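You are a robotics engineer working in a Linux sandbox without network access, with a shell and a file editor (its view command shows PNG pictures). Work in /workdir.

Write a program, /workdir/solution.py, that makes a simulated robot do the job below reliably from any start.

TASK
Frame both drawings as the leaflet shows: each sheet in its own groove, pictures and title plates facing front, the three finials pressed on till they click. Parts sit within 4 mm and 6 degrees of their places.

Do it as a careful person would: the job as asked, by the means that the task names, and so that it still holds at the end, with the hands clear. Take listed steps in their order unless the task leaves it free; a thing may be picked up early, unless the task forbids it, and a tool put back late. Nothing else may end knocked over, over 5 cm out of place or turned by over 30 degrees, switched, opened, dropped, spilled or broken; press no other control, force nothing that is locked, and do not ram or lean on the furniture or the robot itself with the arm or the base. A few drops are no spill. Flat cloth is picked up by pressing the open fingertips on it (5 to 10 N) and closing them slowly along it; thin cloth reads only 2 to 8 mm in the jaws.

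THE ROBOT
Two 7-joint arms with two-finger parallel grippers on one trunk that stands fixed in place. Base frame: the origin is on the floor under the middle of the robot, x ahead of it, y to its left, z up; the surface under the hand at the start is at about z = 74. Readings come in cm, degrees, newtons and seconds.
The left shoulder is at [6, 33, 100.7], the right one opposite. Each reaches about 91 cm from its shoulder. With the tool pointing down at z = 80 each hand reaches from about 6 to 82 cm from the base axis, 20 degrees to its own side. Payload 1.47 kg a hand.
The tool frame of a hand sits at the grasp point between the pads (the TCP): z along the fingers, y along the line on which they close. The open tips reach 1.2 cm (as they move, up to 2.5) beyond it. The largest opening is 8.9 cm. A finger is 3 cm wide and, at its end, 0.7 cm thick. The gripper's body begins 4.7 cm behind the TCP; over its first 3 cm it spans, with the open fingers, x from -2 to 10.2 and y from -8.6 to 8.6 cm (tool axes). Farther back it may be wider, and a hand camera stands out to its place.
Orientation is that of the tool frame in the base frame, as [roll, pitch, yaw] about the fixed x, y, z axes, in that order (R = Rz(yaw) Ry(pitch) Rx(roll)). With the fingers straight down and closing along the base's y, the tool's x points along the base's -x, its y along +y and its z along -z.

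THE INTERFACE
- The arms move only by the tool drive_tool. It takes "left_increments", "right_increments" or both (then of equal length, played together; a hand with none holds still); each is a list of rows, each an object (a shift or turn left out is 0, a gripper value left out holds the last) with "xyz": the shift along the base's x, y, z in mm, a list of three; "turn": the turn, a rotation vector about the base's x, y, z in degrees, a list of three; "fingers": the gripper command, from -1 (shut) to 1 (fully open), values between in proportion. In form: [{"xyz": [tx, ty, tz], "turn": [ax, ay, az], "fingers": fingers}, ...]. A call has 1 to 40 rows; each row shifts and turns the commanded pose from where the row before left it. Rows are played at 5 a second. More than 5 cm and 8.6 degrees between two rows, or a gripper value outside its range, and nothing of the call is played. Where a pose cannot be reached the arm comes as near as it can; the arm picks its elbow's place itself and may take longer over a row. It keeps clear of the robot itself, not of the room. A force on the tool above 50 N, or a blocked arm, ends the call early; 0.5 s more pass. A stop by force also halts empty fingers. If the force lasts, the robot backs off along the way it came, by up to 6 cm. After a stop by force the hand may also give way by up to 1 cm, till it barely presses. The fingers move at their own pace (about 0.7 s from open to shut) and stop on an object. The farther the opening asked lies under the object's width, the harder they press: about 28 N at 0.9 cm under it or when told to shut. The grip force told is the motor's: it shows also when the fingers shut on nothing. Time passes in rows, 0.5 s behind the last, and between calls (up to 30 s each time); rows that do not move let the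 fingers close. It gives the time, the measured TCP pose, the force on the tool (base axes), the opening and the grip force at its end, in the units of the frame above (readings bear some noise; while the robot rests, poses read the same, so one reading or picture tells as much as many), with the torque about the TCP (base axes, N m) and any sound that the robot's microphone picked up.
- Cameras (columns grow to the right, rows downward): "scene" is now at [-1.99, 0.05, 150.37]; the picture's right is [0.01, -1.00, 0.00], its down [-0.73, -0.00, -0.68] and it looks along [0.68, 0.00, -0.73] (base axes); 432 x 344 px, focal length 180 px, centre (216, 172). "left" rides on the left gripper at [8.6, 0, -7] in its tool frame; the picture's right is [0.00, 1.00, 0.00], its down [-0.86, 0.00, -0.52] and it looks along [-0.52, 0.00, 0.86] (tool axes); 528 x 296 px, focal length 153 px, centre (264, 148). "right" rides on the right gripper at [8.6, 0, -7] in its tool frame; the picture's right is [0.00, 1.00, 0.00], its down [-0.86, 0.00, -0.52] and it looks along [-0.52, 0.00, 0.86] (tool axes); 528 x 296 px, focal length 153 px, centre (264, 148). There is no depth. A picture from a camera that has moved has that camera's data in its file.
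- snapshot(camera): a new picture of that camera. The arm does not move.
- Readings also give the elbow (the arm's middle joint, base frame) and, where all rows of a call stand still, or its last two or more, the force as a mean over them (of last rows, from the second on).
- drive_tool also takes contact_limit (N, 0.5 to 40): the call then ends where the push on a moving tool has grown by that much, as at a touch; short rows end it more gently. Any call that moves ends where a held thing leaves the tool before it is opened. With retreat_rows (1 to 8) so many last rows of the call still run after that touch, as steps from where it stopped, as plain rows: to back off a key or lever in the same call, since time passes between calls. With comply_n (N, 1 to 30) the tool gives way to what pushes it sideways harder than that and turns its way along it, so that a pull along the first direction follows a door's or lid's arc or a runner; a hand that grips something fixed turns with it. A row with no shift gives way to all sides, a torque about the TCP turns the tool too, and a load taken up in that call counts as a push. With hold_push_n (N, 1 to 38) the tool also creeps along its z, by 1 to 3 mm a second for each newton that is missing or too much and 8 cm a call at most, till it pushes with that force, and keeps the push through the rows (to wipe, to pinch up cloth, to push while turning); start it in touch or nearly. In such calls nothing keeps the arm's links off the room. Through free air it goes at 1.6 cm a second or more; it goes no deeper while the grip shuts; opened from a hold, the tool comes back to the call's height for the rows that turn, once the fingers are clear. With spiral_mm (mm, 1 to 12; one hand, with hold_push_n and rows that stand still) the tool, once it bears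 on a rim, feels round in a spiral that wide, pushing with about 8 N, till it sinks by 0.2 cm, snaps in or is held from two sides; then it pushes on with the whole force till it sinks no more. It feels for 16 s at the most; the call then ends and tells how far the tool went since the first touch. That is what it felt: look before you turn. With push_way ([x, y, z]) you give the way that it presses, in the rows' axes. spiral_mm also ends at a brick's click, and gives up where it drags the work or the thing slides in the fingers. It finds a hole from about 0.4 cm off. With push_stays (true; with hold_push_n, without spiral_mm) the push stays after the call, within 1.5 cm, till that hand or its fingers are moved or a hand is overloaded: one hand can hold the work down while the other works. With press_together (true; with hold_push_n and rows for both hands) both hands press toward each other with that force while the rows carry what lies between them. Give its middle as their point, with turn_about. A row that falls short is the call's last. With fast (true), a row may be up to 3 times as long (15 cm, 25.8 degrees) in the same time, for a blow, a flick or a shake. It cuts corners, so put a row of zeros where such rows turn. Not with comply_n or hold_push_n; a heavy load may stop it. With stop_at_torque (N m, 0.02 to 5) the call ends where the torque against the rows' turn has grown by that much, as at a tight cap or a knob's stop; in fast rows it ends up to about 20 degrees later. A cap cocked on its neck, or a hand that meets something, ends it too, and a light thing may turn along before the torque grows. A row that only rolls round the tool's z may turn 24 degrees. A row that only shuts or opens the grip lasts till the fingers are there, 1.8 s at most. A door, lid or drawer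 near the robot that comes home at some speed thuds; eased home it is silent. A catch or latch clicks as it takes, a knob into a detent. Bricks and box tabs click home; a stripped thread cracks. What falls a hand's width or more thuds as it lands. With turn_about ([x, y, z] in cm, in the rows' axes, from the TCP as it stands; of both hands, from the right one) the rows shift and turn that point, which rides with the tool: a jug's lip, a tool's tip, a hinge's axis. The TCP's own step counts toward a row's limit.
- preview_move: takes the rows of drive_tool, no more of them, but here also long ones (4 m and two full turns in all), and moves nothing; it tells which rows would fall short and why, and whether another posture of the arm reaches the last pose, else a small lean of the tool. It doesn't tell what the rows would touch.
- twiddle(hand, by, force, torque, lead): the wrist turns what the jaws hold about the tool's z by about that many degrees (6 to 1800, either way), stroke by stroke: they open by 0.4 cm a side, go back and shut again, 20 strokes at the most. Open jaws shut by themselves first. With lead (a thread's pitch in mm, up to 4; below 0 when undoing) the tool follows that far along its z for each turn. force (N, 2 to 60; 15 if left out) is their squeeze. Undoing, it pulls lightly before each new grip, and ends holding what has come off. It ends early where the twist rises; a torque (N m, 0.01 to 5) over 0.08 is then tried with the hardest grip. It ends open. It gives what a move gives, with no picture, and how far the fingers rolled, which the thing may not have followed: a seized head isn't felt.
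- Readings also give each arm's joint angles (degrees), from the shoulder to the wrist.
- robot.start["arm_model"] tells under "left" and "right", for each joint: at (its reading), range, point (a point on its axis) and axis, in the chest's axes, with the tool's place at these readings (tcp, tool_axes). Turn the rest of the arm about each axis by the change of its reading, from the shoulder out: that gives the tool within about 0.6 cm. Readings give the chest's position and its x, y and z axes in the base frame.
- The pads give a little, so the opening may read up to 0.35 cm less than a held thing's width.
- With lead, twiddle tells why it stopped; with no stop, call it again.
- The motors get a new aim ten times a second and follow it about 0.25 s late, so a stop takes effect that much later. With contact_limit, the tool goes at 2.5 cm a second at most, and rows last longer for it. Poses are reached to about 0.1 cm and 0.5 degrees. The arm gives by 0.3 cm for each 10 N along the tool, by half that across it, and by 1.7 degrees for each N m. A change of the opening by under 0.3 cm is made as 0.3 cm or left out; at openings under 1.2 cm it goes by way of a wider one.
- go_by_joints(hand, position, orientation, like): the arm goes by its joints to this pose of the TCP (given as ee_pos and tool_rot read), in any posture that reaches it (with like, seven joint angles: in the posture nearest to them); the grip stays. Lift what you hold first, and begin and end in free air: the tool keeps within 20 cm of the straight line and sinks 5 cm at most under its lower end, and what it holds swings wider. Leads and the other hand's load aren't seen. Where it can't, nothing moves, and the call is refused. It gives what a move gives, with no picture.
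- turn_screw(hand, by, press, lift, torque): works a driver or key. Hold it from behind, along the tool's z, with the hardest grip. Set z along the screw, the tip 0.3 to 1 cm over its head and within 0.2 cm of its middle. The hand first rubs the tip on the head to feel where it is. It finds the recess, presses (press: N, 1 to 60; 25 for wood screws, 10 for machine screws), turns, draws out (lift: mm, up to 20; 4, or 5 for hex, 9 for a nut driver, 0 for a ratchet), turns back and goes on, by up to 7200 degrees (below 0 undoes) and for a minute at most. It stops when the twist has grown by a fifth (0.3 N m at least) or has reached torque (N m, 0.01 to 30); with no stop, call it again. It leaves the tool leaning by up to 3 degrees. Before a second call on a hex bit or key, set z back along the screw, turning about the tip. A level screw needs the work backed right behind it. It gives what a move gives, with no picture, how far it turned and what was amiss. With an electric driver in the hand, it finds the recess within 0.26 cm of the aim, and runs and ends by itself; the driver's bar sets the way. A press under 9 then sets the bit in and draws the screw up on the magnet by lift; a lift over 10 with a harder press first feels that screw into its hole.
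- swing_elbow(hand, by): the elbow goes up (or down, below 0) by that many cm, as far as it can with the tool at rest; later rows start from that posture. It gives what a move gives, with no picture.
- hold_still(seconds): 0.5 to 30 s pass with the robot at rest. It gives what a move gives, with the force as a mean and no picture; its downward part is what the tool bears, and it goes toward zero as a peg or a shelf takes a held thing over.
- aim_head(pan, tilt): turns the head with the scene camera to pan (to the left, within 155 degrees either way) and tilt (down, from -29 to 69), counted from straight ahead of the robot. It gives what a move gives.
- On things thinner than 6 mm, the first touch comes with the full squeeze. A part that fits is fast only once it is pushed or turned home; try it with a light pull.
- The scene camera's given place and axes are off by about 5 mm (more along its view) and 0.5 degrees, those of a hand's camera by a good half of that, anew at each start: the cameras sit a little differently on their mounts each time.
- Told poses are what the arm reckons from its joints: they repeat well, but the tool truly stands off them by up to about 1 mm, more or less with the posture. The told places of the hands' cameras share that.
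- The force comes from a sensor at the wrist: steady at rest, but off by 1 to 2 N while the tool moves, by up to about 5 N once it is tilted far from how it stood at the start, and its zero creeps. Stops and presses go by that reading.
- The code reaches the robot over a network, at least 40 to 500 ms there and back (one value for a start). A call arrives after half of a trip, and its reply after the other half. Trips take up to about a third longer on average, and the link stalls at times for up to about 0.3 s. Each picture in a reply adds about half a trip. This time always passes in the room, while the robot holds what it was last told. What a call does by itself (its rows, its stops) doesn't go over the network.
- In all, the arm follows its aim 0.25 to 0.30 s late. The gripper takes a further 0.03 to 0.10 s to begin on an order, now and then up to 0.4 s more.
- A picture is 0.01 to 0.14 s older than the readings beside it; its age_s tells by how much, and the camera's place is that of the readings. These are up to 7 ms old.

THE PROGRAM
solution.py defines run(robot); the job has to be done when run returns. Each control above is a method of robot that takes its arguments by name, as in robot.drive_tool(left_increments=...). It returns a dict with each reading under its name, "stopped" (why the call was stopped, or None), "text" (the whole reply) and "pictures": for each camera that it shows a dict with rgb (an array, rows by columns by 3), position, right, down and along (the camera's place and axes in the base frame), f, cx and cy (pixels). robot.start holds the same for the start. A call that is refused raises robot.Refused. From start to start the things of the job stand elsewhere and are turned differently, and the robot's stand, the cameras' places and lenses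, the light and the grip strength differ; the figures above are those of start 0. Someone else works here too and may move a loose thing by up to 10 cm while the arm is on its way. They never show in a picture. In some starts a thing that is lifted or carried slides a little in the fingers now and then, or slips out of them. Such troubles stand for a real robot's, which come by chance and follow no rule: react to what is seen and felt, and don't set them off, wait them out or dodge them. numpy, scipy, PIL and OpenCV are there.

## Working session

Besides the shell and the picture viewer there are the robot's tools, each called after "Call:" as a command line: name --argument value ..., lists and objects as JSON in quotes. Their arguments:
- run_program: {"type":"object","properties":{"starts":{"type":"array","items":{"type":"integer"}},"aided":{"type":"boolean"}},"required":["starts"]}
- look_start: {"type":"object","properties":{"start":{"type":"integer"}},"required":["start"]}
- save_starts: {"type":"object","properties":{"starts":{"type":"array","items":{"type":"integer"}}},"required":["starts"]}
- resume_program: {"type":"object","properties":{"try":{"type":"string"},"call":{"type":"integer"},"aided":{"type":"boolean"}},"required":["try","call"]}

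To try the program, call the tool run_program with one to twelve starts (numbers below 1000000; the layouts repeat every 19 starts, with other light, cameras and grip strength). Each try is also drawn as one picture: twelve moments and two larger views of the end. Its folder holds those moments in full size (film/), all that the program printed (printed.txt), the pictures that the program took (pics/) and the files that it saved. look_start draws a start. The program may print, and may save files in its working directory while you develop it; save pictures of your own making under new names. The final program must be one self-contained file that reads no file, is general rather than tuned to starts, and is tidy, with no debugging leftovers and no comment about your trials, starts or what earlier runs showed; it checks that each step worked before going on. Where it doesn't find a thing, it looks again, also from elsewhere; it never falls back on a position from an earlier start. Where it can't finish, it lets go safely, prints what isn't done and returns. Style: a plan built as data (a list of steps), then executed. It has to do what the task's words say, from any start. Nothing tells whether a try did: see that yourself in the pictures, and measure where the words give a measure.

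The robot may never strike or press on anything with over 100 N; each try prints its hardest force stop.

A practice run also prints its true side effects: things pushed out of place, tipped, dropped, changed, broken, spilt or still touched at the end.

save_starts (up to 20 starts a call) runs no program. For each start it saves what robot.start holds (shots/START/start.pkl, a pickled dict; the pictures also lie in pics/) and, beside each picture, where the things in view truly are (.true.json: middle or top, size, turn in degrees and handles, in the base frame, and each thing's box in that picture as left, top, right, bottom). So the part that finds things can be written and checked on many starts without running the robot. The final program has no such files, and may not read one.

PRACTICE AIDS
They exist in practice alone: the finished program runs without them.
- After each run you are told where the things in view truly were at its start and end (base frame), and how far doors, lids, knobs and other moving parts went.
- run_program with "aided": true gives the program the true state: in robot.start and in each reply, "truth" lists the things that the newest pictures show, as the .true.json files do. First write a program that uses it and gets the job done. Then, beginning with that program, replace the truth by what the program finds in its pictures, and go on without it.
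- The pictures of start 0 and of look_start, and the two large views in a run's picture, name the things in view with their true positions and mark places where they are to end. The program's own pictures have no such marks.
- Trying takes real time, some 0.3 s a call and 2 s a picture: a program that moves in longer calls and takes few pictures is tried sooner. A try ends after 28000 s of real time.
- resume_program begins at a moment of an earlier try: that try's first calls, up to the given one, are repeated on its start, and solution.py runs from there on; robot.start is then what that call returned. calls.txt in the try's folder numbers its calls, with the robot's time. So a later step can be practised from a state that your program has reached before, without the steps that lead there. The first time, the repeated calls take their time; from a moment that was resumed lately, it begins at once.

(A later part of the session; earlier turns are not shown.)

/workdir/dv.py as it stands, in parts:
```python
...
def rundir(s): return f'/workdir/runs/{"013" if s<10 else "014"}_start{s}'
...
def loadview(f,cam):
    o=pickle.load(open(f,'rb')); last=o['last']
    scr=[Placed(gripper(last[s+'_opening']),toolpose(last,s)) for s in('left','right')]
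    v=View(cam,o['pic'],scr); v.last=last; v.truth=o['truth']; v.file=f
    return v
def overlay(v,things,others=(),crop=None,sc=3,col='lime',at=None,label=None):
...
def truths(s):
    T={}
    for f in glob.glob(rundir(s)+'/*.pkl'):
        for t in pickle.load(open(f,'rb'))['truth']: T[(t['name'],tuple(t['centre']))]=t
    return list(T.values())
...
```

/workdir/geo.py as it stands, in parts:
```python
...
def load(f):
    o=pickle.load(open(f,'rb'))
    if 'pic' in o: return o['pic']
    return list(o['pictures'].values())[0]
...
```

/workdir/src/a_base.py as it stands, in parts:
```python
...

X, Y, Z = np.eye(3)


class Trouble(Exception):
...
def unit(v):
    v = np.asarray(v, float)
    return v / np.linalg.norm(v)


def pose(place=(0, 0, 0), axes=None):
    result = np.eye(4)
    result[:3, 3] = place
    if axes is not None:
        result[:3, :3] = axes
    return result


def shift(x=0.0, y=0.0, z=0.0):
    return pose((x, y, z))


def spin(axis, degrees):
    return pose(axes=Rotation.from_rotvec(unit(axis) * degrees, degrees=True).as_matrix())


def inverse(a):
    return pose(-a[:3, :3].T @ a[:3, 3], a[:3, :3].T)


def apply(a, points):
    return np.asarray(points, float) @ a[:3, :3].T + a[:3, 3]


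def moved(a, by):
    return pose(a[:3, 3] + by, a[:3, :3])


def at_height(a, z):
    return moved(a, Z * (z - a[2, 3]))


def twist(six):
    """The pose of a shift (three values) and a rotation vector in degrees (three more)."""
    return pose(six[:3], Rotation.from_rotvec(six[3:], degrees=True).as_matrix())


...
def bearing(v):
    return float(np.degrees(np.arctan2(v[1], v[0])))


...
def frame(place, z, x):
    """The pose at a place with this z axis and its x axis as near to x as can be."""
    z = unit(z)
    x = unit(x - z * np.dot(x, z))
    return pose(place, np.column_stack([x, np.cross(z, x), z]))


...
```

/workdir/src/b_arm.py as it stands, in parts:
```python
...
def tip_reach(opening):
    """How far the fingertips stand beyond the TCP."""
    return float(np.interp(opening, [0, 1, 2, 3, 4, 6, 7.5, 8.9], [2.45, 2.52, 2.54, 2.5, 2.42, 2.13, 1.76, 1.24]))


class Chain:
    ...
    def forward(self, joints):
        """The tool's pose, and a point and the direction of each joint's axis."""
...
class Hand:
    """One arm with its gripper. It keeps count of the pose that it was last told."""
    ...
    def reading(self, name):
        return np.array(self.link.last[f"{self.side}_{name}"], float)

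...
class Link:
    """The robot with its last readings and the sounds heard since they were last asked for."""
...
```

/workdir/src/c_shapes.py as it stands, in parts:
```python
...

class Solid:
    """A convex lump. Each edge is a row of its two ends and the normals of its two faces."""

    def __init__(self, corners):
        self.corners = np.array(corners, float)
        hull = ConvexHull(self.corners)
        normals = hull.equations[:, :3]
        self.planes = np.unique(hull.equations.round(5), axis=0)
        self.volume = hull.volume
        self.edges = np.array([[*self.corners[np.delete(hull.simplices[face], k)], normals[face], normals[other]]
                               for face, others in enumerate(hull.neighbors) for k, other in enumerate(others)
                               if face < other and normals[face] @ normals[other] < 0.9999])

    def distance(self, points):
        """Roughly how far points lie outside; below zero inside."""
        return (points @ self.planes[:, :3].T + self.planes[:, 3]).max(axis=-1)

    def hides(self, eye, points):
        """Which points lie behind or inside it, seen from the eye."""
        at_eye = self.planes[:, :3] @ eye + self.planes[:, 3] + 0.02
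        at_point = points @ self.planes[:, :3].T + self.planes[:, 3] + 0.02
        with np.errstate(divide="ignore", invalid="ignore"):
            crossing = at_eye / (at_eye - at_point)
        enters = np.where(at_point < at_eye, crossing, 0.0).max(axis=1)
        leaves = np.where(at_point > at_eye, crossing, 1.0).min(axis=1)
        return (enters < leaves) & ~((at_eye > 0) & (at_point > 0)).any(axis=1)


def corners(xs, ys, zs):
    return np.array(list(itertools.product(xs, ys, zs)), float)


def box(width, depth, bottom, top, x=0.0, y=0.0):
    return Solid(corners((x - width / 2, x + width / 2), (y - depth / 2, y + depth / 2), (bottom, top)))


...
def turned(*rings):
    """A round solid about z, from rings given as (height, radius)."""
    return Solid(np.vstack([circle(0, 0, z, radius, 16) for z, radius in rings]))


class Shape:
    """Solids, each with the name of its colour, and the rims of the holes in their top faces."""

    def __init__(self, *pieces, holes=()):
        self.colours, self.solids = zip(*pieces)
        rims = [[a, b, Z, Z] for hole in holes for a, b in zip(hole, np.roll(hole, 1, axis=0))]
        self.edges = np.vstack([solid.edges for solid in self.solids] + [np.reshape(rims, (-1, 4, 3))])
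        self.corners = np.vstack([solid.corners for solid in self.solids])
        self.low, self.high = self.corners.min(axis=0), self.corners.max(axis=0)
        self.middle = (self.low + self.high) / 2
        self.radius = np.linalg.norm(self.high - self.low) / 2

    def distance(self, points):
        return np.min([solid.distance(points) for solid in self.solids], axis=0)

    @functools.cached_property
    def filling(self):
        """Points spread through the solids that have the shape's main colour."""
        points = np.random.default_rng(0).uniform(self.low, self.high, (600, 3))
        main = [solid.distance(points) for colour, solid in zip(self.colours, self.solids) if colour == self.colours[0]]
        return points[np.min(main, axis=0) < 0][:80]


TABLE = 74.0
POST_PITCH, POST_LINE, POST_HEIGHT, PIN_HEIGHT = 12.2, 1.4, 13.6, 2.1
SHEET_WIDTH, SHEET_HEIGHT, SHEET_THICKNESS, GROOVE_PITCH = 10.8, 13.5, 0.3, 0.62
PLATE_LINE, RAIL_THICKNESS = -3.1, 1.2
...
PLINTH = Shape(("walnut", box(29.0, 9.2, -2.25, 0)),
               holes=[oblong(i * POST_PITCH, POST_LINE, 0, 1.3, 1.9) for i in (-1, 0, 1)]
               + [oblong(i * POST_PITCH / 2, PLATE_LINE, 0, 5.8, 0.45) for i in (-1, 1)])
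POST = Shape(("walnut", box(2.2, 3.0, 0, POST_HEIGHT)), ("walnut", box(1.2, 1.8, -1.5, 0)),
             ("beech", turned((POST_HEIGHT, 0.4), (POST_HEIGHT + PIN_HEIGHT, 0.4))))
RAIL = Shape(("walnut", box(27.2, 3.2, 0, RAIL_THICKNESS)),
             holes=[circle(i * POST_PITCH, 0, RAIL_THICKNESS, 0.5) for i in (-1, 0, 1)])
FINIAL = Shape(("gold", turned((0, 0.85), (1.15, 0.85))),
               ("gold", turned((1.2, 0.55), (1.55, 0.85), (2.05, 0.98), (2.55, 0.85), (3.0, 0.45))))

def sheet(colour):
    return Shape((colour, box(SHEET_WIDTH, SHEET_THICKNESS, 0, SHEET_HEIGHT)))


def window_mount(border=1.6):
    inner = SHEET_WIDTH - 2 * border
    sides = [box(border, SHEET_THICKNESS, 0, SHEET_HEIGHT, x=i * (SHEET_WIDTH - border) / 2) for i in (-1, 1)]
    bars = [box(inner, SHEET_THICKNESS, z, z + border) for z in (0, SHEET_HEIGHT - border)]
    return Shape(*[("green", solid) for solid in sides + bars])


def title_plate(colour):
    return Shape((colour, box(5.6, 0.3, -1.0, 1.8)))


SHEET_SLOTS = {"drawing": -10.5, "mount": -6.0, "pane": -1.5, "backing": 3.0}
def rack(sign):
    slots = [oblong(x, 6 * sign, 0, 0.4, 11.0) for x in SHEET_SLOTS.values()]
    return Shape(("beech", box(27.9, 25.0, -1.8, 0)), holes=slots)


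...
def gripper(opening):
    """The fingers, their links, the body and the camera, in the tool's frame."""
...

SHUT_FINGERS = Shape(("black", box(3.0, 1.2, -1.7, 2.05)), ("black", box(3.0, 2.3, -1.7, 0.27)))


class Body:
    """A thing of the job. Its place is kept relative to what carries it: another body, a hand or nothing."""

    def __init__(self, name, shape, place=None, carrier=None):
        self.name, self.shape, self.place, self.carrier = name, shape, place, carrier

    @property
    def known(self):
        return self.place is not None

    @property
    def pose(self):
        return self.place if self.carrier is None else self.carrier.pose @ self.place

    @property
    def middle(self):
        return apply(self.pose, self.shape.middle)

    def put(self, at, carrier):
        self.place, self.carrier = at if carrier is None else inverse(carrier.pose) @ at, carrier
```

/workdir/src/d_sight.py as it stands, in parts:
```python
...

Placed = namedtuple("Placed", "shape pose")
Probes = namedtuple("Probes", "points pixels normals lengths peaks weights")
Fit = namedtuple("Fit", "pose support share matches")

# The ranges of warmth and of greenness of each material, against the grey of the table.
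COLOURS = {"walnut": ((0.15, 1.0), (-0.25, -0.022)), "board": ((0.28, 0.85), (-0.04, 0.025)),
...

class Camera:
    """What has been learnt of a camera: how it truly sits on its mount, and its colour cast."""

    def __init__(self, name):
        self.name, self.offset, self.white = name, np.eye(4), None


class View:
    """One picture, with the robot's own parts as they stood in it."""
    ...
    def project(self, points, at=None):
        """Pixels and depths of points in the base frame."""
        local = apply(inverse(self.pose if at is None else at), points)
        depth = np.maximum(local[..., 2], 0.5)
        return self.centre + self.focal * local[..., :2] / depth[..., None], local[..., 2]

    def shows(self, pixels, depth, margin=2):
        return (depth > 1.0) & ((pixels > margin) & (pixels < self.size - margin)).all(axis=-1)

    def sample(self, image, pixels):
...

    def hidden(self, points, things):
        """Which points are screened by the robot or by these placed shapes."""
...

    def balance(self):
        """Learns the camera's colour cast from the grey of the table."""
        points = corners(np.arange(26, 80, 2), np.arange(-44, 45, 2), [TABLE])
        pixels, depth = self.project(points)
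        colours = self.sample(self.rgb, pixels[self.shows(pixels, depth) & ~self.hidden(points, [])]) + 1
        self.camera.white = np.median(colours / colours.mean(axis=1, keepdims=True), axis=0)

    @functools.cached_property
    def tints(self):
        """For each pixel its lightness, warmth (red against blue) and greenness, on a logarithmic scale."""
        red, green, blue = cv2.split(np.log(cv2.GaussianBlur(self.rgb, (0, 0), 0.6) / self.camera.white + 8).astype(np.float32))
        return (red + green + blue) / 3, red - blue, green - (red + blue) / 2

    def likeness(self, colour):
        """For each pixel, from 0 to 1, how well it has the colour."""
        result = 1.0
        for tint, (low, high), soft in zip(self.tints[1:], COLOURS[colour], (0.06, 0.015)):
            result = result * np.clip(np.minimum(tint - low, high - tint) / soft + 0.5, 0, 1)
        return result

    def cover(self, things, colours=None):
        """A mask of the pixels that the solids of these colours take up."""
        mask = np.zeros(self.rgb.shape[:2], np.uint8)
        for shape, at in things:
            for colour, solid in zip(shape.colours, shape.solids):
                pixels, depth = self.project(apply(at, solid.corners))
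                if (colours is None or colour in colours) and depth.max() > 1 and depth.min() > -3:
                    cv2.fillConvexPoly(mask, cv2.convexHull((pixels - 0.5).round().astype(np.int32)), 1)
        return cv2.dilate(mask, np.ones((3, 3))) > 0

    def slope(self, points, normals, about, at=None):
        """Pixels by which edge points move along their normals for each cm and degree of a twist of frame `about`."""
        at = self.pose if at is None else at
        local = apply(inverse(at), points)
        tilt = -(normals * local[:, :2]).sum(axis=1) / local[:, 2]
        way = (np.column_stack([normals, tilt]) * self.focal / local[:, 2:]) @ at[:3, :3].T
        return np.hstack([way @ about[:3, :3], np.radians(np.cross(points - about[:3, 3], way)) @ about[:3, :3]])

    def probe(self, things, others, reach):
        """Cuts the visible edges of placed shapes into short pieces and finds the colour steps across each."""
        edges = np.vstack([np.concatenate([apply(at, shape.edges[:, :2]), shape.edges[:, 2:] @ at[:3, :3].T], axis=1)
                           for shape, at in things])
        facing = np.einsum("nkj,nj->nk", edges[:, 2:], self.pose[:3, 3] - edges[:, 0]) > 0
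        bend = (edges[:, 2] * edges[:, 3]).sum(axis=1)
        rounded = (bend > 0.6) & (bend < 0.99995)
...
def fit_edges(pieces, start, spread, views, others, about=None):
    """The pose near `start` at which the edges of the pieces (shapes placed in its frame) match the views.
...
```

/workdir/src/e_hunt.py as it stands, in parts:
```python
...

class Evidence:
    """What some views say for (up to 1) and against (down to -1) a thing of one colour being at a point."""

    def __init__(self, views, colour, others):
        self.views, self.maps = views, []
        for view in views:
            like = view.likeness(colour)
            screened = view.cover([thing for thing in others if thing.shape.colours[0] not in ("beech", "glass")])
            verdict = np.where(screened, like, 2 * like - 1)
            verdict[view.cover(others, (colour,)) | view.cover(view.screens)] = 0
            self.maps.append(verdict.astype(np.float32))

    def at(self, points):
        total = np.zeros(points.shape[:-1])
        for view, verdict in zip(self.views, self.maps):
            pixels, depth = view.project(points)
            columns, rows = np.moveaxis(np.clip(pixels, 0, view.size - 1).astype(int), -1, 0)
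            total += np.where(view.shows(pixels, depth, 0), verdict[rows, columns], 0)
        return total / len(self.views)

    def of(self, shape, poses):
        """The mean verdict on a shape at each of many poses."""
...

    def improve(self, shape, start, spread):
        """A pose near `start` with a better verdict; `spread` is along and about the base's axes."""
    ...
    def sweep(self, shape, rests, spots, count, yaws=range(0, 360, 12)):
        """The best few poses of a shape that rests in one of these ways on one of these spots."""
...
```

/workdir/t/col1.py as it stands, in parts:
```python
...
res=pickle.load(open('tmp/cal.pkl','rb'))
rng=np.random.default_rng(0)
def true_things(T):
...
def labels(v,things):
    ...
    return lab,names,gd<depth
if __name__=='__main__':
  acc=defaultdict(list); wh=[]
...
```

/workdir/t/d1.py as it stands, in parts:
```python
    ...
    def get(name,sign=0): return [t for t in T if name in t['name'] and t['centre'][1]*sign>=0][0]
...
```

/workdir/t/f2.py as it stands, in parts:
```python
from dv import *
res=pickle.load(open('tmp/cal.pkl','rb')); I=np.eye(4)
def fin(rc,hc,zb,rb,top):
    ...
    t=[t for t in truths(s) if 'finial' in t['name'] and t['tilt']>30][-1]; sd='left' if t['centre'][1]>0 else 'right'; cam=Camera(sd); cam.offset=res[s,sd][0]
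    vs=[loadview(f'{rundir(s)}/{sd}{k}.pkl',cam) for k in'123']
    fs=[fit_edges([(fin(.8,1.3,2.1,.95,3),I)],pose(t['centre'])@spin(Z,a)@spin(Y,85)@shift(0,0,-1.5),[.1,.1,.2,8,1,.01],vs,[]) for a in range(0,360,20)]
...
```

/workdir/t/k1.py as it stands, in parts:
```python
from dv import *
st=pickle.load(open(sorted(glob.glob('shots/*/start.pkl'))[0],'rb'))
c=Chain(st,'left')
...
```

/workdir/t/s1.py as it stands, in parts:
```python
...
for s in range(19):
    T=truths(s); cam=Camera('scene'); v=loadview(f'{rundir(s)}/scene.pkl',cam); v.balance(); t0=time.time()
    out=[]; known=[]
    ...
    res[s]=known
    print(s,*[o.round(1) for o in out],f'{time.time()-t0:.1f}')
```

View /workdir/tmp/m.png

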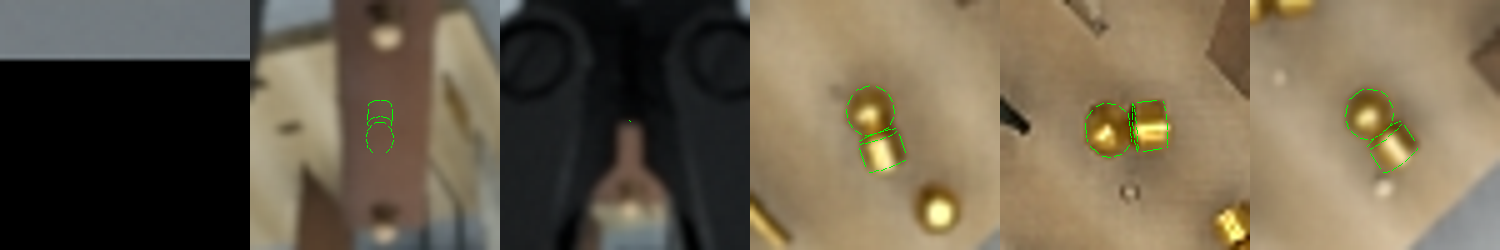

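```bash
cd /workdir && python - <<'E'
s=open('src/c_shapes.py').read()
s=s.replace('''FINIAL = Shape(("gold", turned((0, 0.85), (1.15, 0.85))),
               ("gold", turned((1.2, 0.55), (1.55, 0.85), (2.05, 0.98), (2.55, 0.85), (3.0, 0.45))))''',
'''FINIAL = Shape(("gold", turned((0, 0.84), (1.15, 0.84))),
               ("gold", turned((1.36, 0.55), (1.69, 0.84), (2.14, 0.95), (2.59, 0.84), (3.0, 0.4))))''')
s=s.replace("border=1.6","border=1.5")
s=s.replace('''SHUT_FINGERS = Shape(("black", box(3.0, 1.2, -1.7, 2.05)), ("black", box(3.0, 2.3, -1.7, 0.27)))
''','''@functools.cache
def limb(length):
    return Shape(("white", turned((-4, 6.0), (length + 4, 6.0))))
''')
s=s.replace('''    def put(self, at, carrier):
        self.place, self.carrier = at if carrier is None else inverse(carrier.pose) @ at, carrier''','''    @property
    def placed(self):
        return Placed(self.shape, self.pose)

    def put(self, at, carrier=None):
        self.place, self.carrier = at if carrier is None else inverse(carrier.pose) @ at, carrier''')
s=s.replace('''class Solid:''','''Placed = namedtuple("Placed", "shape pose")


class Solid:''')
open('src/c_shapes.py','w').write(s)
s=open('src/d_sight.py').read()
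s=s.replace('''Placed = namedtuple("Placed", "shape pose")\n''','')
open('src/d_sight.py','w').write(s)
s=open('src/a_base.py').read()
s=s.replace("X, Y, Z = np.eye(3)\n","X, Y, Z = np.eye(3)\nSAME = np.eye(4)\n")
s=s.replace('''def twist(six):''','''def levelled(a, z):
    """The pose that stands upright at a height, where and as turned as the given one."""
    return at_height(pose(a[:3, 3]) @ spin(Z, bearing(a[:3, 0])), z)


def twist(six):''')
open('src/a_base.py','w').write(s)
E
cat > src/f_parts.py <<'E'


# ---------------------------------------------------------------------------- the parts of the frame

Hold = namedtuple("Hold", "tool width opening cost")

# alike:  turns of the shape that change nothing       rests: the ways in which it can stand or lie
# mouth:  its height over its seat as it first enters  inside: the height under which it is safely in
# play:   how far it may be off in x and y as it enters
Kind = namedtuple("Kind", "name shape alike rests holds mouth inside play")


def holds(points, closings, angles, bites):
    """All ways to take a shape, as tool poses in its frame, each with what speaks against it.

    A point is (place, cost), a closing (axis, width, opening, cost) and a bite (how far the tips
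    go past the point, how far the point lies off the middle of the pads, cost).
    """
    result = []
    for (point, a), (axis, width, opening, b), angle, (past, off, c), side in itertools.product(
            points, closings, angles, bites, (1, -1)):
        way = apply(spin(axis, angle), -Z)
        tool = frame(point, way, np.cross(side * axis, way)) @ shift(-off, 0, past - tip_reach(width))
        result.append(Hold(tool, width, opening, a + b + c))
    return sorted(result, key=lambda hold: hold.cost)


def both_ways(*values):
    return sorted({sign * value for value in values for sign in (1, -1)})


HALF_TURN = spin(Z, 180)
CORNER_BITES = [(0.75, off, 4) for off in both_ways(0.75)] + [(0.55, off, 7) for off in both_ways(0.95)]
POST_HOLDS = holds([(z * Z, cost) for z, cost in ((11.2, 0), (9.5, 4), (6.8, 8), (4.0, 12), (1.5, 16), (0.6, 20))],
                   [(Y, 3.0, 5.2, 0), (X, 2.2, 4.4, 6), (Y, 3.0, 3.9, 8), (X, 2.2, 3.1, 14)],
                   both_ways(0, 30, 45, 60, 90, 120), [(2.0, 0, 0), (0.8, 0, 3)] + CORNER_BITES)
POST_RESTS = [SAME, spin(X, 90), spin(Y, 90)]
SHEET_HOLDS = holds([(12.0 * Z, 0)], [(Y, SHEET_THICKNESS, 2.2, 0)], both_ways(0, 15), [(1.5, 0, 0)])
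PLATE_HOLDS = holds([(0.9 * Z, 0)], [(X, 5.6, 7.0, 0), (X, 5.6, 6.4, 8)], both_ways(0, 16, 22, 30, 40),
                    [(0.6, 0, 0)] + [(0.55, off, 1) for off in both_ways(0.5, 0.9)])
FINIAL_HOLDS = holds([(2.0 * Z, 0)], [(Y, 1.9, 3.7, 0), (Y, 1.9, 2.8, 8)], both_ways(0, 30, 45, 60, 90),
                     [(1.6, 0, 0), (0.7, 0, 3)] + CORNER_BITES)
RAIL_HOLDS = holds([((x, 0, 0.6), abs(x) * 3) for x in both_ways(0, 4)], [(Y, 3.2, 5.2, 0), (Y, 3.2, 4.2, 8)],
                   both_ways(0, 20), [(1.0, 0, 0), (0.35, 0, 5)])


def post_kind(name, alike):
    return Kind(name, POST, alike, POST_RESTS, POST_HOLDS, 1.5, 0.7, (0.15, 0.15))


def sheet_kind(name, shape, alike):
    return Kind(name, shape, alike, [spin(X, 90)], SHEET_HOLDS, POST_HEIGHT, 9.0, (0.2, 0.14))


def plate_kind(colour):
    return Kind("plate", title_plate(colour), [SAME], [spin(X, 90)], PLATE_HOLDS, 1.0, 0.5, (0.15, 0.1))


END_POST, MIDDLE_POST = post_kind("end post", [SAME]), post_kind("middle post", [SAME, HALF_TURN])
BACKING, PANE = sheet_kind("backing", sheet("board"), [SAME]), sheet_kind("pane", sheet("glass"), [SAME])
POT, LEAF = sheet_kind("drawing", sheet("cream"), [SAME]), sheet_kind("drawing", sheet("blue"), [SAME])
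MOUNT = sheet_kind("mount", window_mount(), [SAME])
TOP_RAIL = Kind("rail", RAIL, [SAME, HALF_TURN], [SAME, spin(X, 90)], RAIL_HOLDS, PIN_HEIGHT, 0.7, (0.12, 0.12))
KNOB = Kind("finial", FINIAL, [spin(Z, a) for a in range(0, 360, 15)], [SAME, spin(Y, 85)], FINIAL_HOLDS,
            PIN_HEIGHT - RAIL_THICKNESS, 0.5, (0.12, 0.12))
SIGNS = {"left": 1, "right": -1}


class Part(Body):
    """A part with its home in the rack of one side and its seat on the plinth."""

    def __init__(self, name, kind, side, home, seat):
        super().__init__(name, kind.shape)
        self.kind, self.side, self.home, self.seat = kind, side, home, seat


def parts():
    """The kit, by name. In the racks all parts face the robot; the plinth's -x end is its left end."""
    kit = []

    def add(name, kind, side, home, seat, turn=0):
        home = shift(home[0], SIGNS[side] * home[1], home[2]) @ spin(Z, turn - 90)
        kit.append(Part(name, kind, side, home, pose(seat) @ spin(Z, turn)))

    top = POST_HEIGHT + RAIL_THICKNESS
    for side, sign in SIGNS.items():
        add(f"{side} post", END_POST, side, (2, -4, 0), (-sign * POST_PITCH, POST_LINE, 0), 90 - 90 * sign)
        add(f"{side} finial", KNOB, side, (-5, -4, 0), (-sign * POST_PITCH, POST_LINE, top))
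        add(f"{side} title plate", plate_kind("gold" if sign > 0 else "silver"), side, (-10.5, -4, 0.2),
            (-sign * POST_PITCH / 2, PLATE_LINE, 0))
        for groove, kind in enumerate((BACKING, POT if sign > 0 else LEAF, MOUNT, PANE)):
            add(f"{side} {kind.name}", kind, side, (SHEET_SLOTS[kind.name], 6, -1.4),
                (-sign * POST_PITCH / 2, POST_LINE + (1.5 - groove) * GROOVE_PITCH, 0))
    add("middle post", MIDDLE_POST, "left", (2, -9.8, 0), (0, POST_LINE, 0))
    add("middle finial", KNOB, "left", (-5, -9.8, 0), (0, POST_LINE, top))
    add("rail", TOP_RAIL, "right", (0, -9.9, 0.8), (0, POST_LINE, POST_HEIGHT), 0)
    kit[-1].home = kit[-1].home @ spin(Z, 90)
    return {part.name: part for part in kit}
E
cat > src/g_shop.py <<'E'


# ---------------------------------------------------------------------------- the workplace

RACK_TOP, PLINTH_TOP = TABLE + 1.8, TABLE + 2.4
TABLE_FRONT, TABLE_BACK, TABLE_SIDE = 23.0, 85.0, 64.0
FURNITURE = [Placed(Shape(("table", box(200, 200, -10, 0))), shift(TABLE_FRONT + 100, 0, TABLE)),
             Placed(Shape(("leaflet", box(20, 200, 0, 34))), shift(TABLE_BACK + 10, 0, TABLE))]


class Shop:
    """The robot and all that is known of the things around it."""

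    def __init__(self, robot):
        self.link = Link(robot)
        self.hands = {side: Hand(self.link, side) for side in SIGNS}
        self.cameras = {name: Camera(name) for name in ("scene", *SIGNS)}
        self.plinth = Body("plinth", PLINTH)
        self.racks = {side: Body(f"{side} rack", rack(sign)) for side, sign in SIGNS.items()}
        self.parts = parts()

    def things(self, *but):
        bodies = [self.plinth, *self.racks.values(), *self.parts.values()]
        return [body.placed for body in bodies if body.known and body not in but]

    def carried_by(self, body):
        return [part for part in self.parts.values() if part.known and part.carrier is body]

    def look(self, name):
        picture = self.link.robot.snapshot(camera=name)["pictures"][name]
        screens = [Placed(gripper(round(hand.opening, 1)), hand.pose) for hand in self.hands.values()]
        for hand in self.hands.values():
            if hand.side != name:
                joints = hand.chain.forward(hand.joints)[1]
                joints = [joints[0], joints[3], joints[4], apply(hand.pose, -18 * Z)]
                screens += [Placed(limb(round(np.linalg.norm(b - a))), frame(a, b - a, X + Y + Z / 7))
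                            for a, b in zip(joints, joints[1:])]
        view = View(self.cameras[name], picture, screens)
        if view.camera.white is None:
            view.balance()
        return view

    def ground(self, spots):
        """The spots, each at the height of the table or of the rack or plinth that stands there."""
        spots = np.array(spots, float)
        spots[:, 2] = TABLE
        for body in (self.plinth, *self.racks.values()):
            if body.known:
                spots[body.shape.distance(apply(inverse(body.pose), spots + Z)) < 0, 2] = body.pose[2, 3]
        return spots

    def spots(self, pitch, about=None, within=None):
        """A grid over the table, or over the part of it near a place."""
        spots = corners(np.arange(TABLE_FRONT, TABLE_BACK, pitch), np.arange(-TABLE_SIDE, TABLE_SIDE, pitch), [TABLE])
        if about is not None:
            spots = spots[np.linalg.norm(spots[:, :2] - about[:2], axis=1) < within]
        return self.ground(spots)
E
python - <<'E'
s=open('/workdir/src/b_arm.py').read()
s=s.replace('''    @property
    def force(self):''','''    @property
    def joints(self):
        return self.reading("joint angles")

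    @property
    def force(self):''')
open('/workdir/src/b_arm.py','w').write(s)
s=open('/workdir/src/e_hunt.py').read()
s=s.replace('''        total = np.zeros(points.shape[:-1])
''','''        total, count = np.zeros(points.shape[:-1]), 0.3
''').replace('''            total += np.where(view.shows(pixels, depth, 0), verdict[rows, columns], 0)
        return total / len(self.views)''','''            said = np.where(view.shows(pixels, depth, 0), verdict[rows, columns], 0)
            total, count = total + said, count + np.abs(said)
        return total / np.maximum(count, 0.6 * min(len(self.views), 4))''')
open('/workdir/src/e_hunt.py','w').write(s)
E
cat > t/fake.py <<'E'
from dv import *
START=pickle.load(open(sorted(glob.glob('shots/*/start.pkl'))[0],'rb'))
class FakeRobot:
    start=START
    class Refused(Exception): pass
res=pickle.load(open('tmp/cal.pkl','rb'))
def fake(s):
    sh=Shop(FakeRobot()); V={}
    for sd in SIGNS:
        sh.cameras[sd].offset,R,P=res[s,sd]; sh.racks[sd].put(R); sh.plinth.put(P)
        V[sd]=[loadview(f'{rundir(s)}/{sd}{k}.pkl',sh.cameras[sd]) for k in'P2103']; V[sd][0].balance()
    V['scene']=[loadview(f'{rundir(s)}/scene.pkl',sh.cameras['scene'])]; V['scene'][0].balance()
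    return sh,V
E
cat > t/p1.py <<'E'
exec(open('t/fake.py').read())
names=[n for n in parts()]
print([n[0]+n.split()[-1][:3] for n in names])
for s in range(19):
    sh,V=fake(s); t0=time.time()
    for p in sh.parts.values(): p.put(sh.racks[p.side].pose@p.home,sh.racks[p.side])
    o=[]
    for p in sh.parts.values():
        vs=V[p.side][1:4]; oth=sh.things(p)
        e=Evidence(vs,p.shape.colours[0],oth).of(p.shape,p.pose[None])[0]
        f=fit_edges([(p.shape,SAME)],p.pose,[.08,.08,.05,1.,.3,.5],vs,oth)
        o.append(f'{e*10:3.0f}/{f.share*10:1.0f}')
    print(f'{s:2d}',' '.join(o),f'{time.time()-t0:.1f}')
E
./py t/p1.py
```

```text
['lpos', 'lfin', 'lpla', 'lbac', 'ldra', 'lmou', 'lpan', 'rpos', 'rfin', 'rpla', 'rbac', 'rdra', 'rmou', 'rpan', 'mpos', 'mfin', 'rrai']
 0  -5/8   8/7   7/8   6/7   8/7  -4/7  -8/4  -9/2  -7/3   8/9   7/8   7/7  -2/7  -8/6  -5/7   8/7   8/8 0.7
 1  -5/8   7/6   7/8   6/7   9/8  -2/6  -8/5  -5/8   6/7   8/8   6/9   7/8  -1/7  -7/6  -4/7   8/7   8/8 0.6
 2  -6/7   7/7   8/7   6/7   9/8  -5/7  -8/4  -5/7   6/5   9/7   6/8   8/8  -3/7  -8/4  -4/6   7/7   8/8 0.7
 3  -5/9   9/7   6/9   6/9   7/8  -1/7  -8/5  -9/3  -9/2   7/8   6/6   7/8   1/7  -7/6  -3/8   9/7   8/8 0.6
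 4  -9/2   7/7   7/8   6/9   9/8  -2/7  -8/6  -5/8   6/6   9/8   6/8   7/8  -1/7  -7/5  -5/7  -9/3   8/8 0.6
 5  -5/8   6/7   6/8   6/7   9/8  -3/7  -8/4  -5/7   7/5   9/7   7/7   7/8  -3/7  -7/5  -4/7   7/7   8/8 0.7
 6  -6/7  -8/3   8/7   6/7   9/7  -4/7  -8/4  -5/8   3/6   6/8   6/8   7/8  -2/7  -8/6  -4/6   6/6   8/8 0.7
 7  -5/8   4/7   5/8   6/8   8/8  -2/7  -8/5  -6/8   3/6   8/8   6/9   6/7  -1/6  -8/5  -4/8   4/7   7/8 0.7
 8  -5/8   7/6   6/8   7/8   8/8  -2/6  -8/5  -5/7   4/6   9/8   6/8   7/8  -2/7  -8/5  -4/7   7/7   8/7 0.6
 9  -5/8  -5/3   5/8   6/8   9/8  -3/7  -8/5  -9/2   7/6   8/9   6/9   6/8   4/7  -7/6  -4/7   5/7   8/8 0.6
10  -5/8  -8/4   8/8   6/8   9/8  -4/7  -8/5  -5/8  -9/2   6/8   6/8   6/8  -3/7  -8/5  -5/7   7/7   8/8 0.7
11  -5/8  -9/3   6/9   6/9   9/9  -2/7  -8/5  -5/8   6/6   9/9   6/8   8/8  -1/7  -8/5  -4/8   5/7   8/8 0.7
12  -6/9   7/7   8/9   5/9   8/8  -3/7  -8/5  -5/7   4/5   9/7   5/7   6/7  -2/7  -8/4  -5/8   5/7   7/7 0.7
13  -5/8  -4/4   4/8   6/8   8/8  -3/7  -8/5  -5/8   6/6   6/9   6/8   6/8  -2/7  -7/5  -4/8   6/7   8/8 0.7
14  -5/7  -8/3   4/8   6/7   9/8  -4/7  -8/4  -5/8   6/6   7/8   7/8   6/8  -2/7  -8/5  -4/7   5/7   8/8 0.7
15  -5/8  -9/2   7/9   6/8   8/8  -1/7  -8/6  -5/8   7/6   7/9   6/8   7/8  -2/7  -8/5  -3/8  -8/4   8/8 0.7
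16  -5/8  -9/2   7/8   6/8   9/8  -2/6  -8/4  -5/7   6/6   9/7   6/8   7/8  -2/6  -8/4  -4/7  -8/4   8/7 0.7
17  -6/8   7/7   7/8   6/7   9/8  -2/7  -8/5  -5/8  -9/3   7/8   6/8   6/8  -2/7  -8/6  -5/7  -9/3   8/8 0.7
18  -6/8  -8/3   7/8   6/8   8/8  -1/7  -8/5  -6/8   7/6   9/8   6/9   6/8  -1/7  -7/5  -9/2   6/7   8/8 0.7
```

```bash
cd /workdir && cat > t/col2.py <<'E'
exec(open('t/fake.py').read())
exec(open('t/col1.py').read().split("if __name__")[0].split("rng=")[0].replace('from dv import *','')+open('t/col1.py').read().split("if __name__")[0].split("default_rng(0)")[1])
rng=np.random.default_rng(0); acc=defaultdict(list)
P2=Shape(*[('post' if c=='walnut' else 'pin',so) for c,so in zip(POST.colours,POST.solids)])
for s in range(19):
    if s in(3,4): continue
    sh,V=fake(s); T=truths(s)
    th=[Placed(P2,t.pose) if t.shape is POST else t for t in true_things(T)]+[sh.plinth.placed]+[r.placed for r in sh.racks.values()]
    for sd in SIGNS:
      for v in V[sd][1:]:
        lab,names,gl=labels(v,th); t=np.stack(v.tints,-1).copy(); t[...,0]-=np.median(t[lab==1][:,0])
        for i,c in enumerate(names):
            m=cv2.erode(((lab==i)&(gl==0)).astype(np.uint8),np.ones((3,3)))>0; px=t[m]
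            if len(px): acc[c].append(px[rng.integers(len(px),size=min(len(px),60))])
acc={k:np.vstack(a) for k,a in acc.items()}; pickle.dump(acc,open('tmp/col2.pkl','wb'))
for k,f in acc.items(): print(f'{k:10s}',len(f),*[np.percentile(f[:,i],[5,25,50,75,95]) for i in range(3)])
E
./py t/col2.py
```

```text
bg         8160 [-1.08 -0.39 -0.2  -0.1   0.25] [-0.05 -0.01  0.01  0.04  0.26] [-0.03 -0.01 -0.    0.    0.01]
table      8160 [-0.21 -0.07  0.01  0.06  0.12] [-0.02 -0.01 -0.    0.    0.01] [-0.01 -0.   -0.    0.    0.01]
post       8100 [-1.8  -1.42 -1.03 -0.82 -0.65] [0.35 0.47 0.54 0.6  0.78] [-0.07 -0.04 -0.    0.02  0.05]
pin        6076 [-0.83 -0.61 -0.44 -0.16  0.  ] [0.45 0.51 0.54 0.59 0.65] [0.   0.03 0.04 0.04 0.05]
green      6697 [-1.41 -1.15 -0.8  -0.59 -0.3 ] [-0.1  -0.02  0.15  0.24  0.32] [0.03 0.06 0.09 0.12 0.16]
cream      3993 [-0.76 -0.62 -0.54 -0.31  0.1 ] [0.13 0.18 0.26 0.29 0.32] [0.01 0.02 0.03 0.03 0.04]
board      8160 [-1.04 -0.93 -0.86 -0.79 -0.69] [0.54 0.59 0.61 0.62 0.65] [-0.03 -0.02 -0.01 -0.01  0.01]
walnut     7680 [-1.25 -0.81 -0.67 -0.54 -0.32] [0.17 0.33 0.44 0.52 0.6 ] [-0.08 -0.07 -0.06 -0.05 -0.02]
x          7131 [-0.74 -0.52 -0.39 -0.25 -0.1 ] [0.26 0.31 0.34 0.38 0.42] [0.02 0.03 0.04 0.05 0.06]
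gold       1952 [-0.93 -0.71 -0.54 -0.25  0.19] [0.44 0.78 0.98 1.19 1.48] [0.13 0.18 0.24 0.3  0.38]
beech      8160 [-0.61 -0.31 -0.16 -0.05  0.06] [0.29 0.33 0.37 0.41 0.46] [0.03 0.04 0.04 0.05 0.06]
black      8160 [-1.89 -1.45 -0.6  -0.13  0.07] [-0.03  0.    0.02  0.05  0.24] [-0.03 -0.01 -0.    0.    0.03]
plateg     615 [-0.85 -0.57 -0.36 -0.2  -0.02] [0.51 0.65 0.73 0.84 1.04] [0.1  0.17 0.19 0.22 0.28]
blue       3902 [-0.83 -0.73 -0.65 -0.31  0.02] [-0.    0.03  0.09  0.12  0.16] [-0.01 -0.    0.    0.01  0.02]
plates     608 [-0.5  -0.27 -0.09  0.1   0.21] [0.05 0.07 0.09 0.13 0.24] [-0.01 -0.01 -0.01  0.    0.02]
```

```bash
cd /workdir && cat > t/col3.py <<'E'
import pickle,numpy as np
acc=pickle.load(open('tmp/col2.pkl','rb'))
C={"walnut": ((0.15, 1.0), (-0.4, -0.025),.06), "board": ((0.45, 0.8), (-0.12, -0.025),.06),
   "beech": ((0.22, 0.6), (-0.02, 0.08),.06), "gold": ((0.45, 2.5), (0.1, 0.7),0), "green": ((-0.4, 0.31), (0.065, 0.4),-.025),
   "cream": ((0.08, 0.34), (0.0, 0.06),0), "blue": ((-0.2, 0.2), (-0.03, 0.035),0)}
print(' '*8,*[f'{k:>7s}' for k in acc])
for c,(w,g,sl) in C.items():
    print(f'{c:8s}',*[f"{np.mean(np.clip(np.minimum(f[:,1]-w[0],w[1]-f[:,1])/.06+.5,0,1)*np.clip(np.minimum(f[:,2]+sl*f[:,0]-g[0],g[1]-f[:,2]-sl*f[:,0])/.015+.5,0,1)):7.2f}" for f in acc.values()])
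E
./py t/col3.py
```

```text
              bg   table    post     pin   green   cream   board  walnut       x    gold   beech   black  plateg    blue  plates
walnut      0.04    0.00    0.83    0.11    0.00    0.02    0.99    0.96    0.01    0.00    0.00    0.04    0.00    0.08    0.02
board       0.00    0.00    0.50    0.09    0.00    0.00    0.98    0.40    0.00    0.00    0.00    0.00    0.00    0.00    0.00
beech       0.02    0.00    0.10    0.66    0.31    0.61    0.01    0.00    0.95    0.00    0.97    0.02    0.02    0.00    0.06
gold        0.01    0.00    0.01    0.00    0.00    0.00    0.00    0.00    0.00    0.94    0.01    0.01    0.94    0.00    0.00
green       0.00    0.00    0.00    0.00    0.79    0.01    0.00    0.00    0.00    0.01    0.00    0.03    0.00    0.00    0.00
cream       0.09    0.00    0.00    0.01    0.13    0.97    0.00    0.00    0.45    0.00    0.34    0.05    0.00    0.45    0.25
blue        0.90    1.00    0.00    0.00    0.05    0.28    0.00    0.03    0.02    0.00    0.00    0.89    0.00    0.99    0.91
```

```bash
cd /workdir && python - <<'E'
s=open('src/d_sight.py').read()
a=s.index("# The ranges of warmth"); b=s.index("class Camera")
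s=s[:a]+'''# For each material: its ranges of warmth and of greenness, and how much its lightness counts as greenness.
COLOURS = {"walnut": ((0.15, 1.0), (-0.4, -0.025), 0.06), "board": ((0.45, 0.8), (-0.12, -0.025), 0.06),
           "beech": ((0.15, 1.0), (-0.2, 0.3), 0.0), "gold": ((0.45, 2.5), (0.1, 0.7), 0.0),
           "green": ((-0.4, 0.31), (0.065, 0.4), -0.025), "cream": ((0.08, 0.34), (0.0, 0.06), 0.0),
           "blue": ((-0.2, 0.2), (-0.03, 0.035), 0.0), "silver": ((-0.15, 0.3), (-0.03, 0.045), 0.0),
           "glass": ((-0.15, 0.0), (0.012, 0.06), 0.0)}


'''+s[b:]
a=s.index("    def balance(self):"); b=s.index("    def cover(self")
s=s[:a]+'''    @functools.cached_property
    def table(self):
        """The colours that it shows at points spread over the table."""
        points = corners(np.arange(26, 80, 2), np.arange(-44, 45, 2), [TABLE])
        pixels, depth = self.project(points)
        pixels = pixels[self.shows(pixels, depth) & ~self.hidden(points, [])]
        return 1 + (self.sample(self.rgb, pixels).clip(0) if len(pixels) > 10 else self.rgb.reshape(-1, 3))

    def balance(self):
        """Learns the camera's colour cast from the grey of the table."""
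        self.camera.white = np.median(self.table / self.table.mean(axis=1, keepdims=True), axis=0)

    @functools.cached_property
    def tints(self):
        """For each pixel its lightness, warmth (red against blue) and greenness, as logarithms against the table."""
        smooth = cv2.GaussianBlur(self.rgb, (0, 0), 0.6) / self.camera.white
        red, green, blue = cv2.split(np.log(smooth + 8).astype(np.float32))
        grey = np.log(np.percentile(self.table.mean(axis=1), 65) + 8)
        return (red + green + blue) / 3 - grey, red - blue, green - (red + blue) / 2

    def likeness(self, colour):
        """For each pixel, from 0 to 1, how well it has the colour."""
        lightness, warmth, greenness = self.tints
        *ranges, shading = COLOURS[colour]
        result = 1.0
        for tint, (low, high), soft in zip((warmth, greenness + shading * lightness), ranges, (0.06, 0.015)):
            result = result * np.clip(np.minimum(tint - low, high - tint) / soft + 0.5, 0, 1)
        return result

'''+s[b:]
open('src/d_sight.py','w').write(s)
s=open('src/e_hunt.py').read()
s=s.replace('''verdict[view.cover(others, (colour,)) | view.cover(view.screens)] = 0''','''verdict[view.cover(others, KINDRED.get(colour, (colour,))) | view.cover(view.screens)] = 0''')
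s=s.replace('''class Evidence:''','''KINDRED = {"walnut": ("walnut", "board"), "board": ("walnut", "board"), "cream": ("cream", "beech")}


class Evidence:''')
open('src/e_hunt.py','w').write(s)
E
cat > src/h_find.py <<'E'


# ---------------------------------------------------------------------------- finding parts

Sighting = namedtuple("Sighting", "pose merit")


def about_middle(shape, turn):
    return pose(shape.middle) @ turn @ pose(-shape.middle)


def underside(shape, at):
    return apply(at, shape.corners)[:, 2].min()


def settled(shop, part, at):
    """The pose, put right where the part nearly rests in one of its usual ways; else None."""
    up, middle = at[2, :3], apply(at, part.shape.middle)
    downs = [sign * rest[2, :3] for rest in part.kind.rests for sign in ((1,) if rest is SAME else (1, -1))]
    if part.kind is KNOB:
        downs = [Z, np.r_[np.sin(np.radians(85)) * unit(up[:2] + 1e-9), np.cos(np.radians(85))]]
    nearest = max(downs, key=lambda way: way @ up)
    if nearest @ up < np.cos(np.arctan2(0.8, part.shape.radius)):
        return None
    at = at @ about_middle(part.shape, pose(axes=Rotation.align_vectors([up], [nearest])[0].as_matrix()))
    ground = shop.ground(apply(at, part.shape.filling))[:, 2].max()
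    gap = underside(part.shape, at) - ground
    return moved(at, -gap * Z) if abs(gap) < 0.7 else None


def sight(shop, part, views, evidence, start, doubt=1.0):
    """Fits a loose part to the views. Its merit, up to 1, tells how well edges and colour agree."""
    pieces, others = [(part.shape, SAME)], shop.things(part)
    lever = np.degrees(doubt * 0.3 / part.shape.radius)
    free = [0.3 * doubt] * 3 + [2 * lever] * 3
    fit = fit_edges(pieces, start, free, views, others, pose(apply(start, part.shape.middle)))
    at, bonus = settled(shop, part, fit.pose), 0.0
    if at is not None:
        fit = fit_edges(pieces, at, [0.2, 0.2, 0.04, 0.2, 0.2, lever], views, others, pose(apply(at, part.shape.middle)))
        bonus = 0.03
    colour = (1 + evidence.of(part.shape, fit.pose[None])[0]) / 2
    return Sighting(fit.pose, bonus + fit.support / (fit.support / max(fit.share, 1e-6) + 3) * min(1.0, 0.2 + colour))


def best_way_round(shop, part, views, evidence, at):
    """The best sighting near a pose, also with the part turned end for end and rolled over."""
    turns = [SAME] if at[2, 2] > 0.9 else [SAME, spin(np.cross(Z, at[2, :3]), 180), spin(at[2, :3] * (1, 1, 0), 180)]
    rolls = [SAME, spin(Z, 90)] if part.shape is POST else [SAME]
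    starts = [at @ about_middle(part.shape, turn @ roll) for turn in turns[::2] for roll in rolls]
    return max((sight(shop, part, views, evidence, start) for start in starts), key=lambda seen: seen.merit)


def hunt(shop, part, views, about=None, within=None):
    """The likeliest place of a loose part in the views, on the whole table or near a spot."""
    evidence = Evidence(views, part.shape.colours[0], shop.things(part))
    spots = shop.spots(min(1.0, part.shape.radius / 4), about, within)
    starts = evidence.sweep(part.shape, part.kind.rests, spots, 4)
    tumble = np.r_[[part.shape.radius / 10] * 3, 8, 8, 8]
    for start in evidence.sweep(part.shape, part.kind.rests, spots + 0.4 * part.shape.radius * Z, 1) + starts[:1]:
        starts.append(evidence.improve(part.shape, evidence.improve(part.shape, start, tumble), tumble / 2))
    best = max((sight(shop, part, views, evidence, start) for start in starts), key=lambda seen: seen.merit)
    return max(best, best_way_round(shop, part, views, evidence, best.pose), key=lambda seen: seen.merit)


def at_home(shop, part, views):
    """Whether the views show the part in its place in the rack."""
    others, at = shop.things(part), shop.racks[part.side].pose @ part.home
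    share = fit_edges([(part.shape, SAME)], at, [0.08, 0.08, 0.05, 1.0, 0.3, 0.5], views, others).share
    if part.kind is PANE:
        return share > 0.25
    return share > 0.35 and Evidence(views, part.shape.colours[0], others).of(part.shape, at[None])[0] > 0.1
E
./py t/p1.py | head -12
cat > t/p2.py <<'E'
exec(open('t/fake.py').read())
ims=[]
for s in range(19):
    sh,V=fake(s); T=truths(s)
    for p in sh.parts.values(): p.put(sh.racks[p.side].pose@p.home,sh.racks[p.side])
    miss=[p for p in sh.parts.values() if not at_home(sh,p,V[p.side][1:4])]
    for p in miss: p.place=None
    for p in miss:
        t0=time.time(); vs=V[p.side][:4]; se=hunt(sh,p,vs); p.put(se.pose)
        c=[t for t in T if p.kind.name in t['name']]; m=apply(se.pose,[0,0,1.5 if p.kind is KNOB else 7.1]); t=min(c,key=lambda t:np.linalg.norm(m-t['centre']))
        print(s,p.name,f'{se.merit:.2f}',m,m-t['centre'],round(np.degrees(np.arccos(min(1,se.pose[2,2])))),t['tilt'],f'{time.time()-t0:.1f}')
        v=vs[1 if p.kind is KNOB else 2 if s!=3 else 0]; v=V[p.side][3] if s==3 and p.kind is not KNOB else v; c=v.project(m)[0].astype(int); r=20 if p.kind is KNOB else 60
        ims.append(overlay(v,[p.placed],sh.things(p),crop=(c[0]-r,c[1]-r,c[0]+r,c[1]+r),sc=100/r,label=f'{s} {p.name}'))
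side(ims,cols=7)
E
./py t/p2.py
```

```text
['lpos', 'lfin', 'lpla', 'lbac', 'ldra', 'lmou', 'lpan', 'rpos', 'rfin', 'rpla', 'rbac', 'rdra', 'rmou', 'rpan', 'mpos', 'mfin', 'rrai']
 0   6/8   8/7   7/8   5/7   1/7  -3/7  -8/4  -9/2  -7/3   8/9   5/8   7/7  -1/7  -8/6   3/7   8/7   9/8 0.8
 1   4/8   7/6   7/8   6/7   1/8  -1/6  -8/5   2/8   6/7   8/8   5/9   7/8  -0/7  -7/6   3/7   8/7   9/8 0.8
 2   4/7   7/7   8/7   5/7   1/8  -4/7  -8/4   2/7   6/5   9/7   4/8   8/8  -1/7  -8/4   5/6   7/7   9/8 0.8
 3   5/9   9/7   6/9   5/9   1/8   0/7  -8/5  -9/3  -9/2   7/8   3/6   7/8   2/7  -7/6   6/8   9/7   9/8 0.8
 4  -9/2   7/7   7/8   5/9   1/8  -2/7  -8/6   1/8   6/6   9/8   5/8   7/8  -1/7  -7/5   3/7  -9/3   9/8 0.8
 5   5/8   6/7   6/8   5/7   1/8  -2/7  -8/4   0/7   7/5   9/7   4/7   7/8  -1/7  -7/5   4/7   7/7   9/8 0.8
 6   4/7  -8/3   8/7   5/7   1/7  -3/7  -8/4  -1/8   3/6   6/8   5/8   7/8  -1/7  -8/6   3/6   6/6   9/8 0.8
 7   3/8   4/7   5/8   5/8   1/8  -1/7  -8/5   0/8   3/6   8/8   4/9   6/7  -1/6  -8/5   6/8   4/7   9/8 0.8
 8   4/8   7/6   6/8   6/8   1/8  -1/6  -8/5   4/7   4/6   9/8   5/8   7/8  -1/7  -8/5   6/7   7/7   9/7 0.8
 9   4/8  -5/3   5/8   5/8   1/8  -2/7  -8/5  -9/2   7/6   8/9   4/9   6/8   5/7  -7/6   4/7   5/7   9/8 0.8
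10   3/8  -8/4   8/8   5/8   1/8  -3/7  -8/5   0/8  -9/2   6/8   4/8   6/8  -2/7  -8/5   4/7   7/7   9/8 0.8
0 left mount 0.22 [ 51.27 -60.31  74.15] [ -9.53 -27.31  -7.05] 90 1 1.7
0 right post 0.78 [ 66.88 -41.72  82.66] [ 0.08 -0.02  0.06] 0 0 5.0
0 right finial 0.67 [ 61.84 -24.81  76.76] [ -0.16 -53.81  -0.54] 85 0 3.6
0 right mount 0.33 [66.23 10.12 76.55] [  5.43 -28.88  -4.65] 90 1 2.1
1 left mount 0.31 [ 57.2  -32.31  76.18] [ 1.4  10.69 -5.02] 85 1 1.5
1 right mount 0.06 [31.14 60.3  74.15] [-24.66  31.3   -7.05] 90 1 1.5Traceback (most recent call last):
  File "/workdir/t/p2.py", line 10, in <module>
    c=[t for t in T if p.kind.name in t['name']]; m=apply(se.pose,[0,0,1.5 if p.kind is KNOB else 7.1]); t=min(c,key=lambda t:np.linalg.norm(m-t['centre']))
                                                                                                           ~~~^^^^^^^^^^^^^^^^^^^^^^^^^^^^^^^^^^^^^^^^^^^^^^
ValueError: min() iterable argument is empty
```

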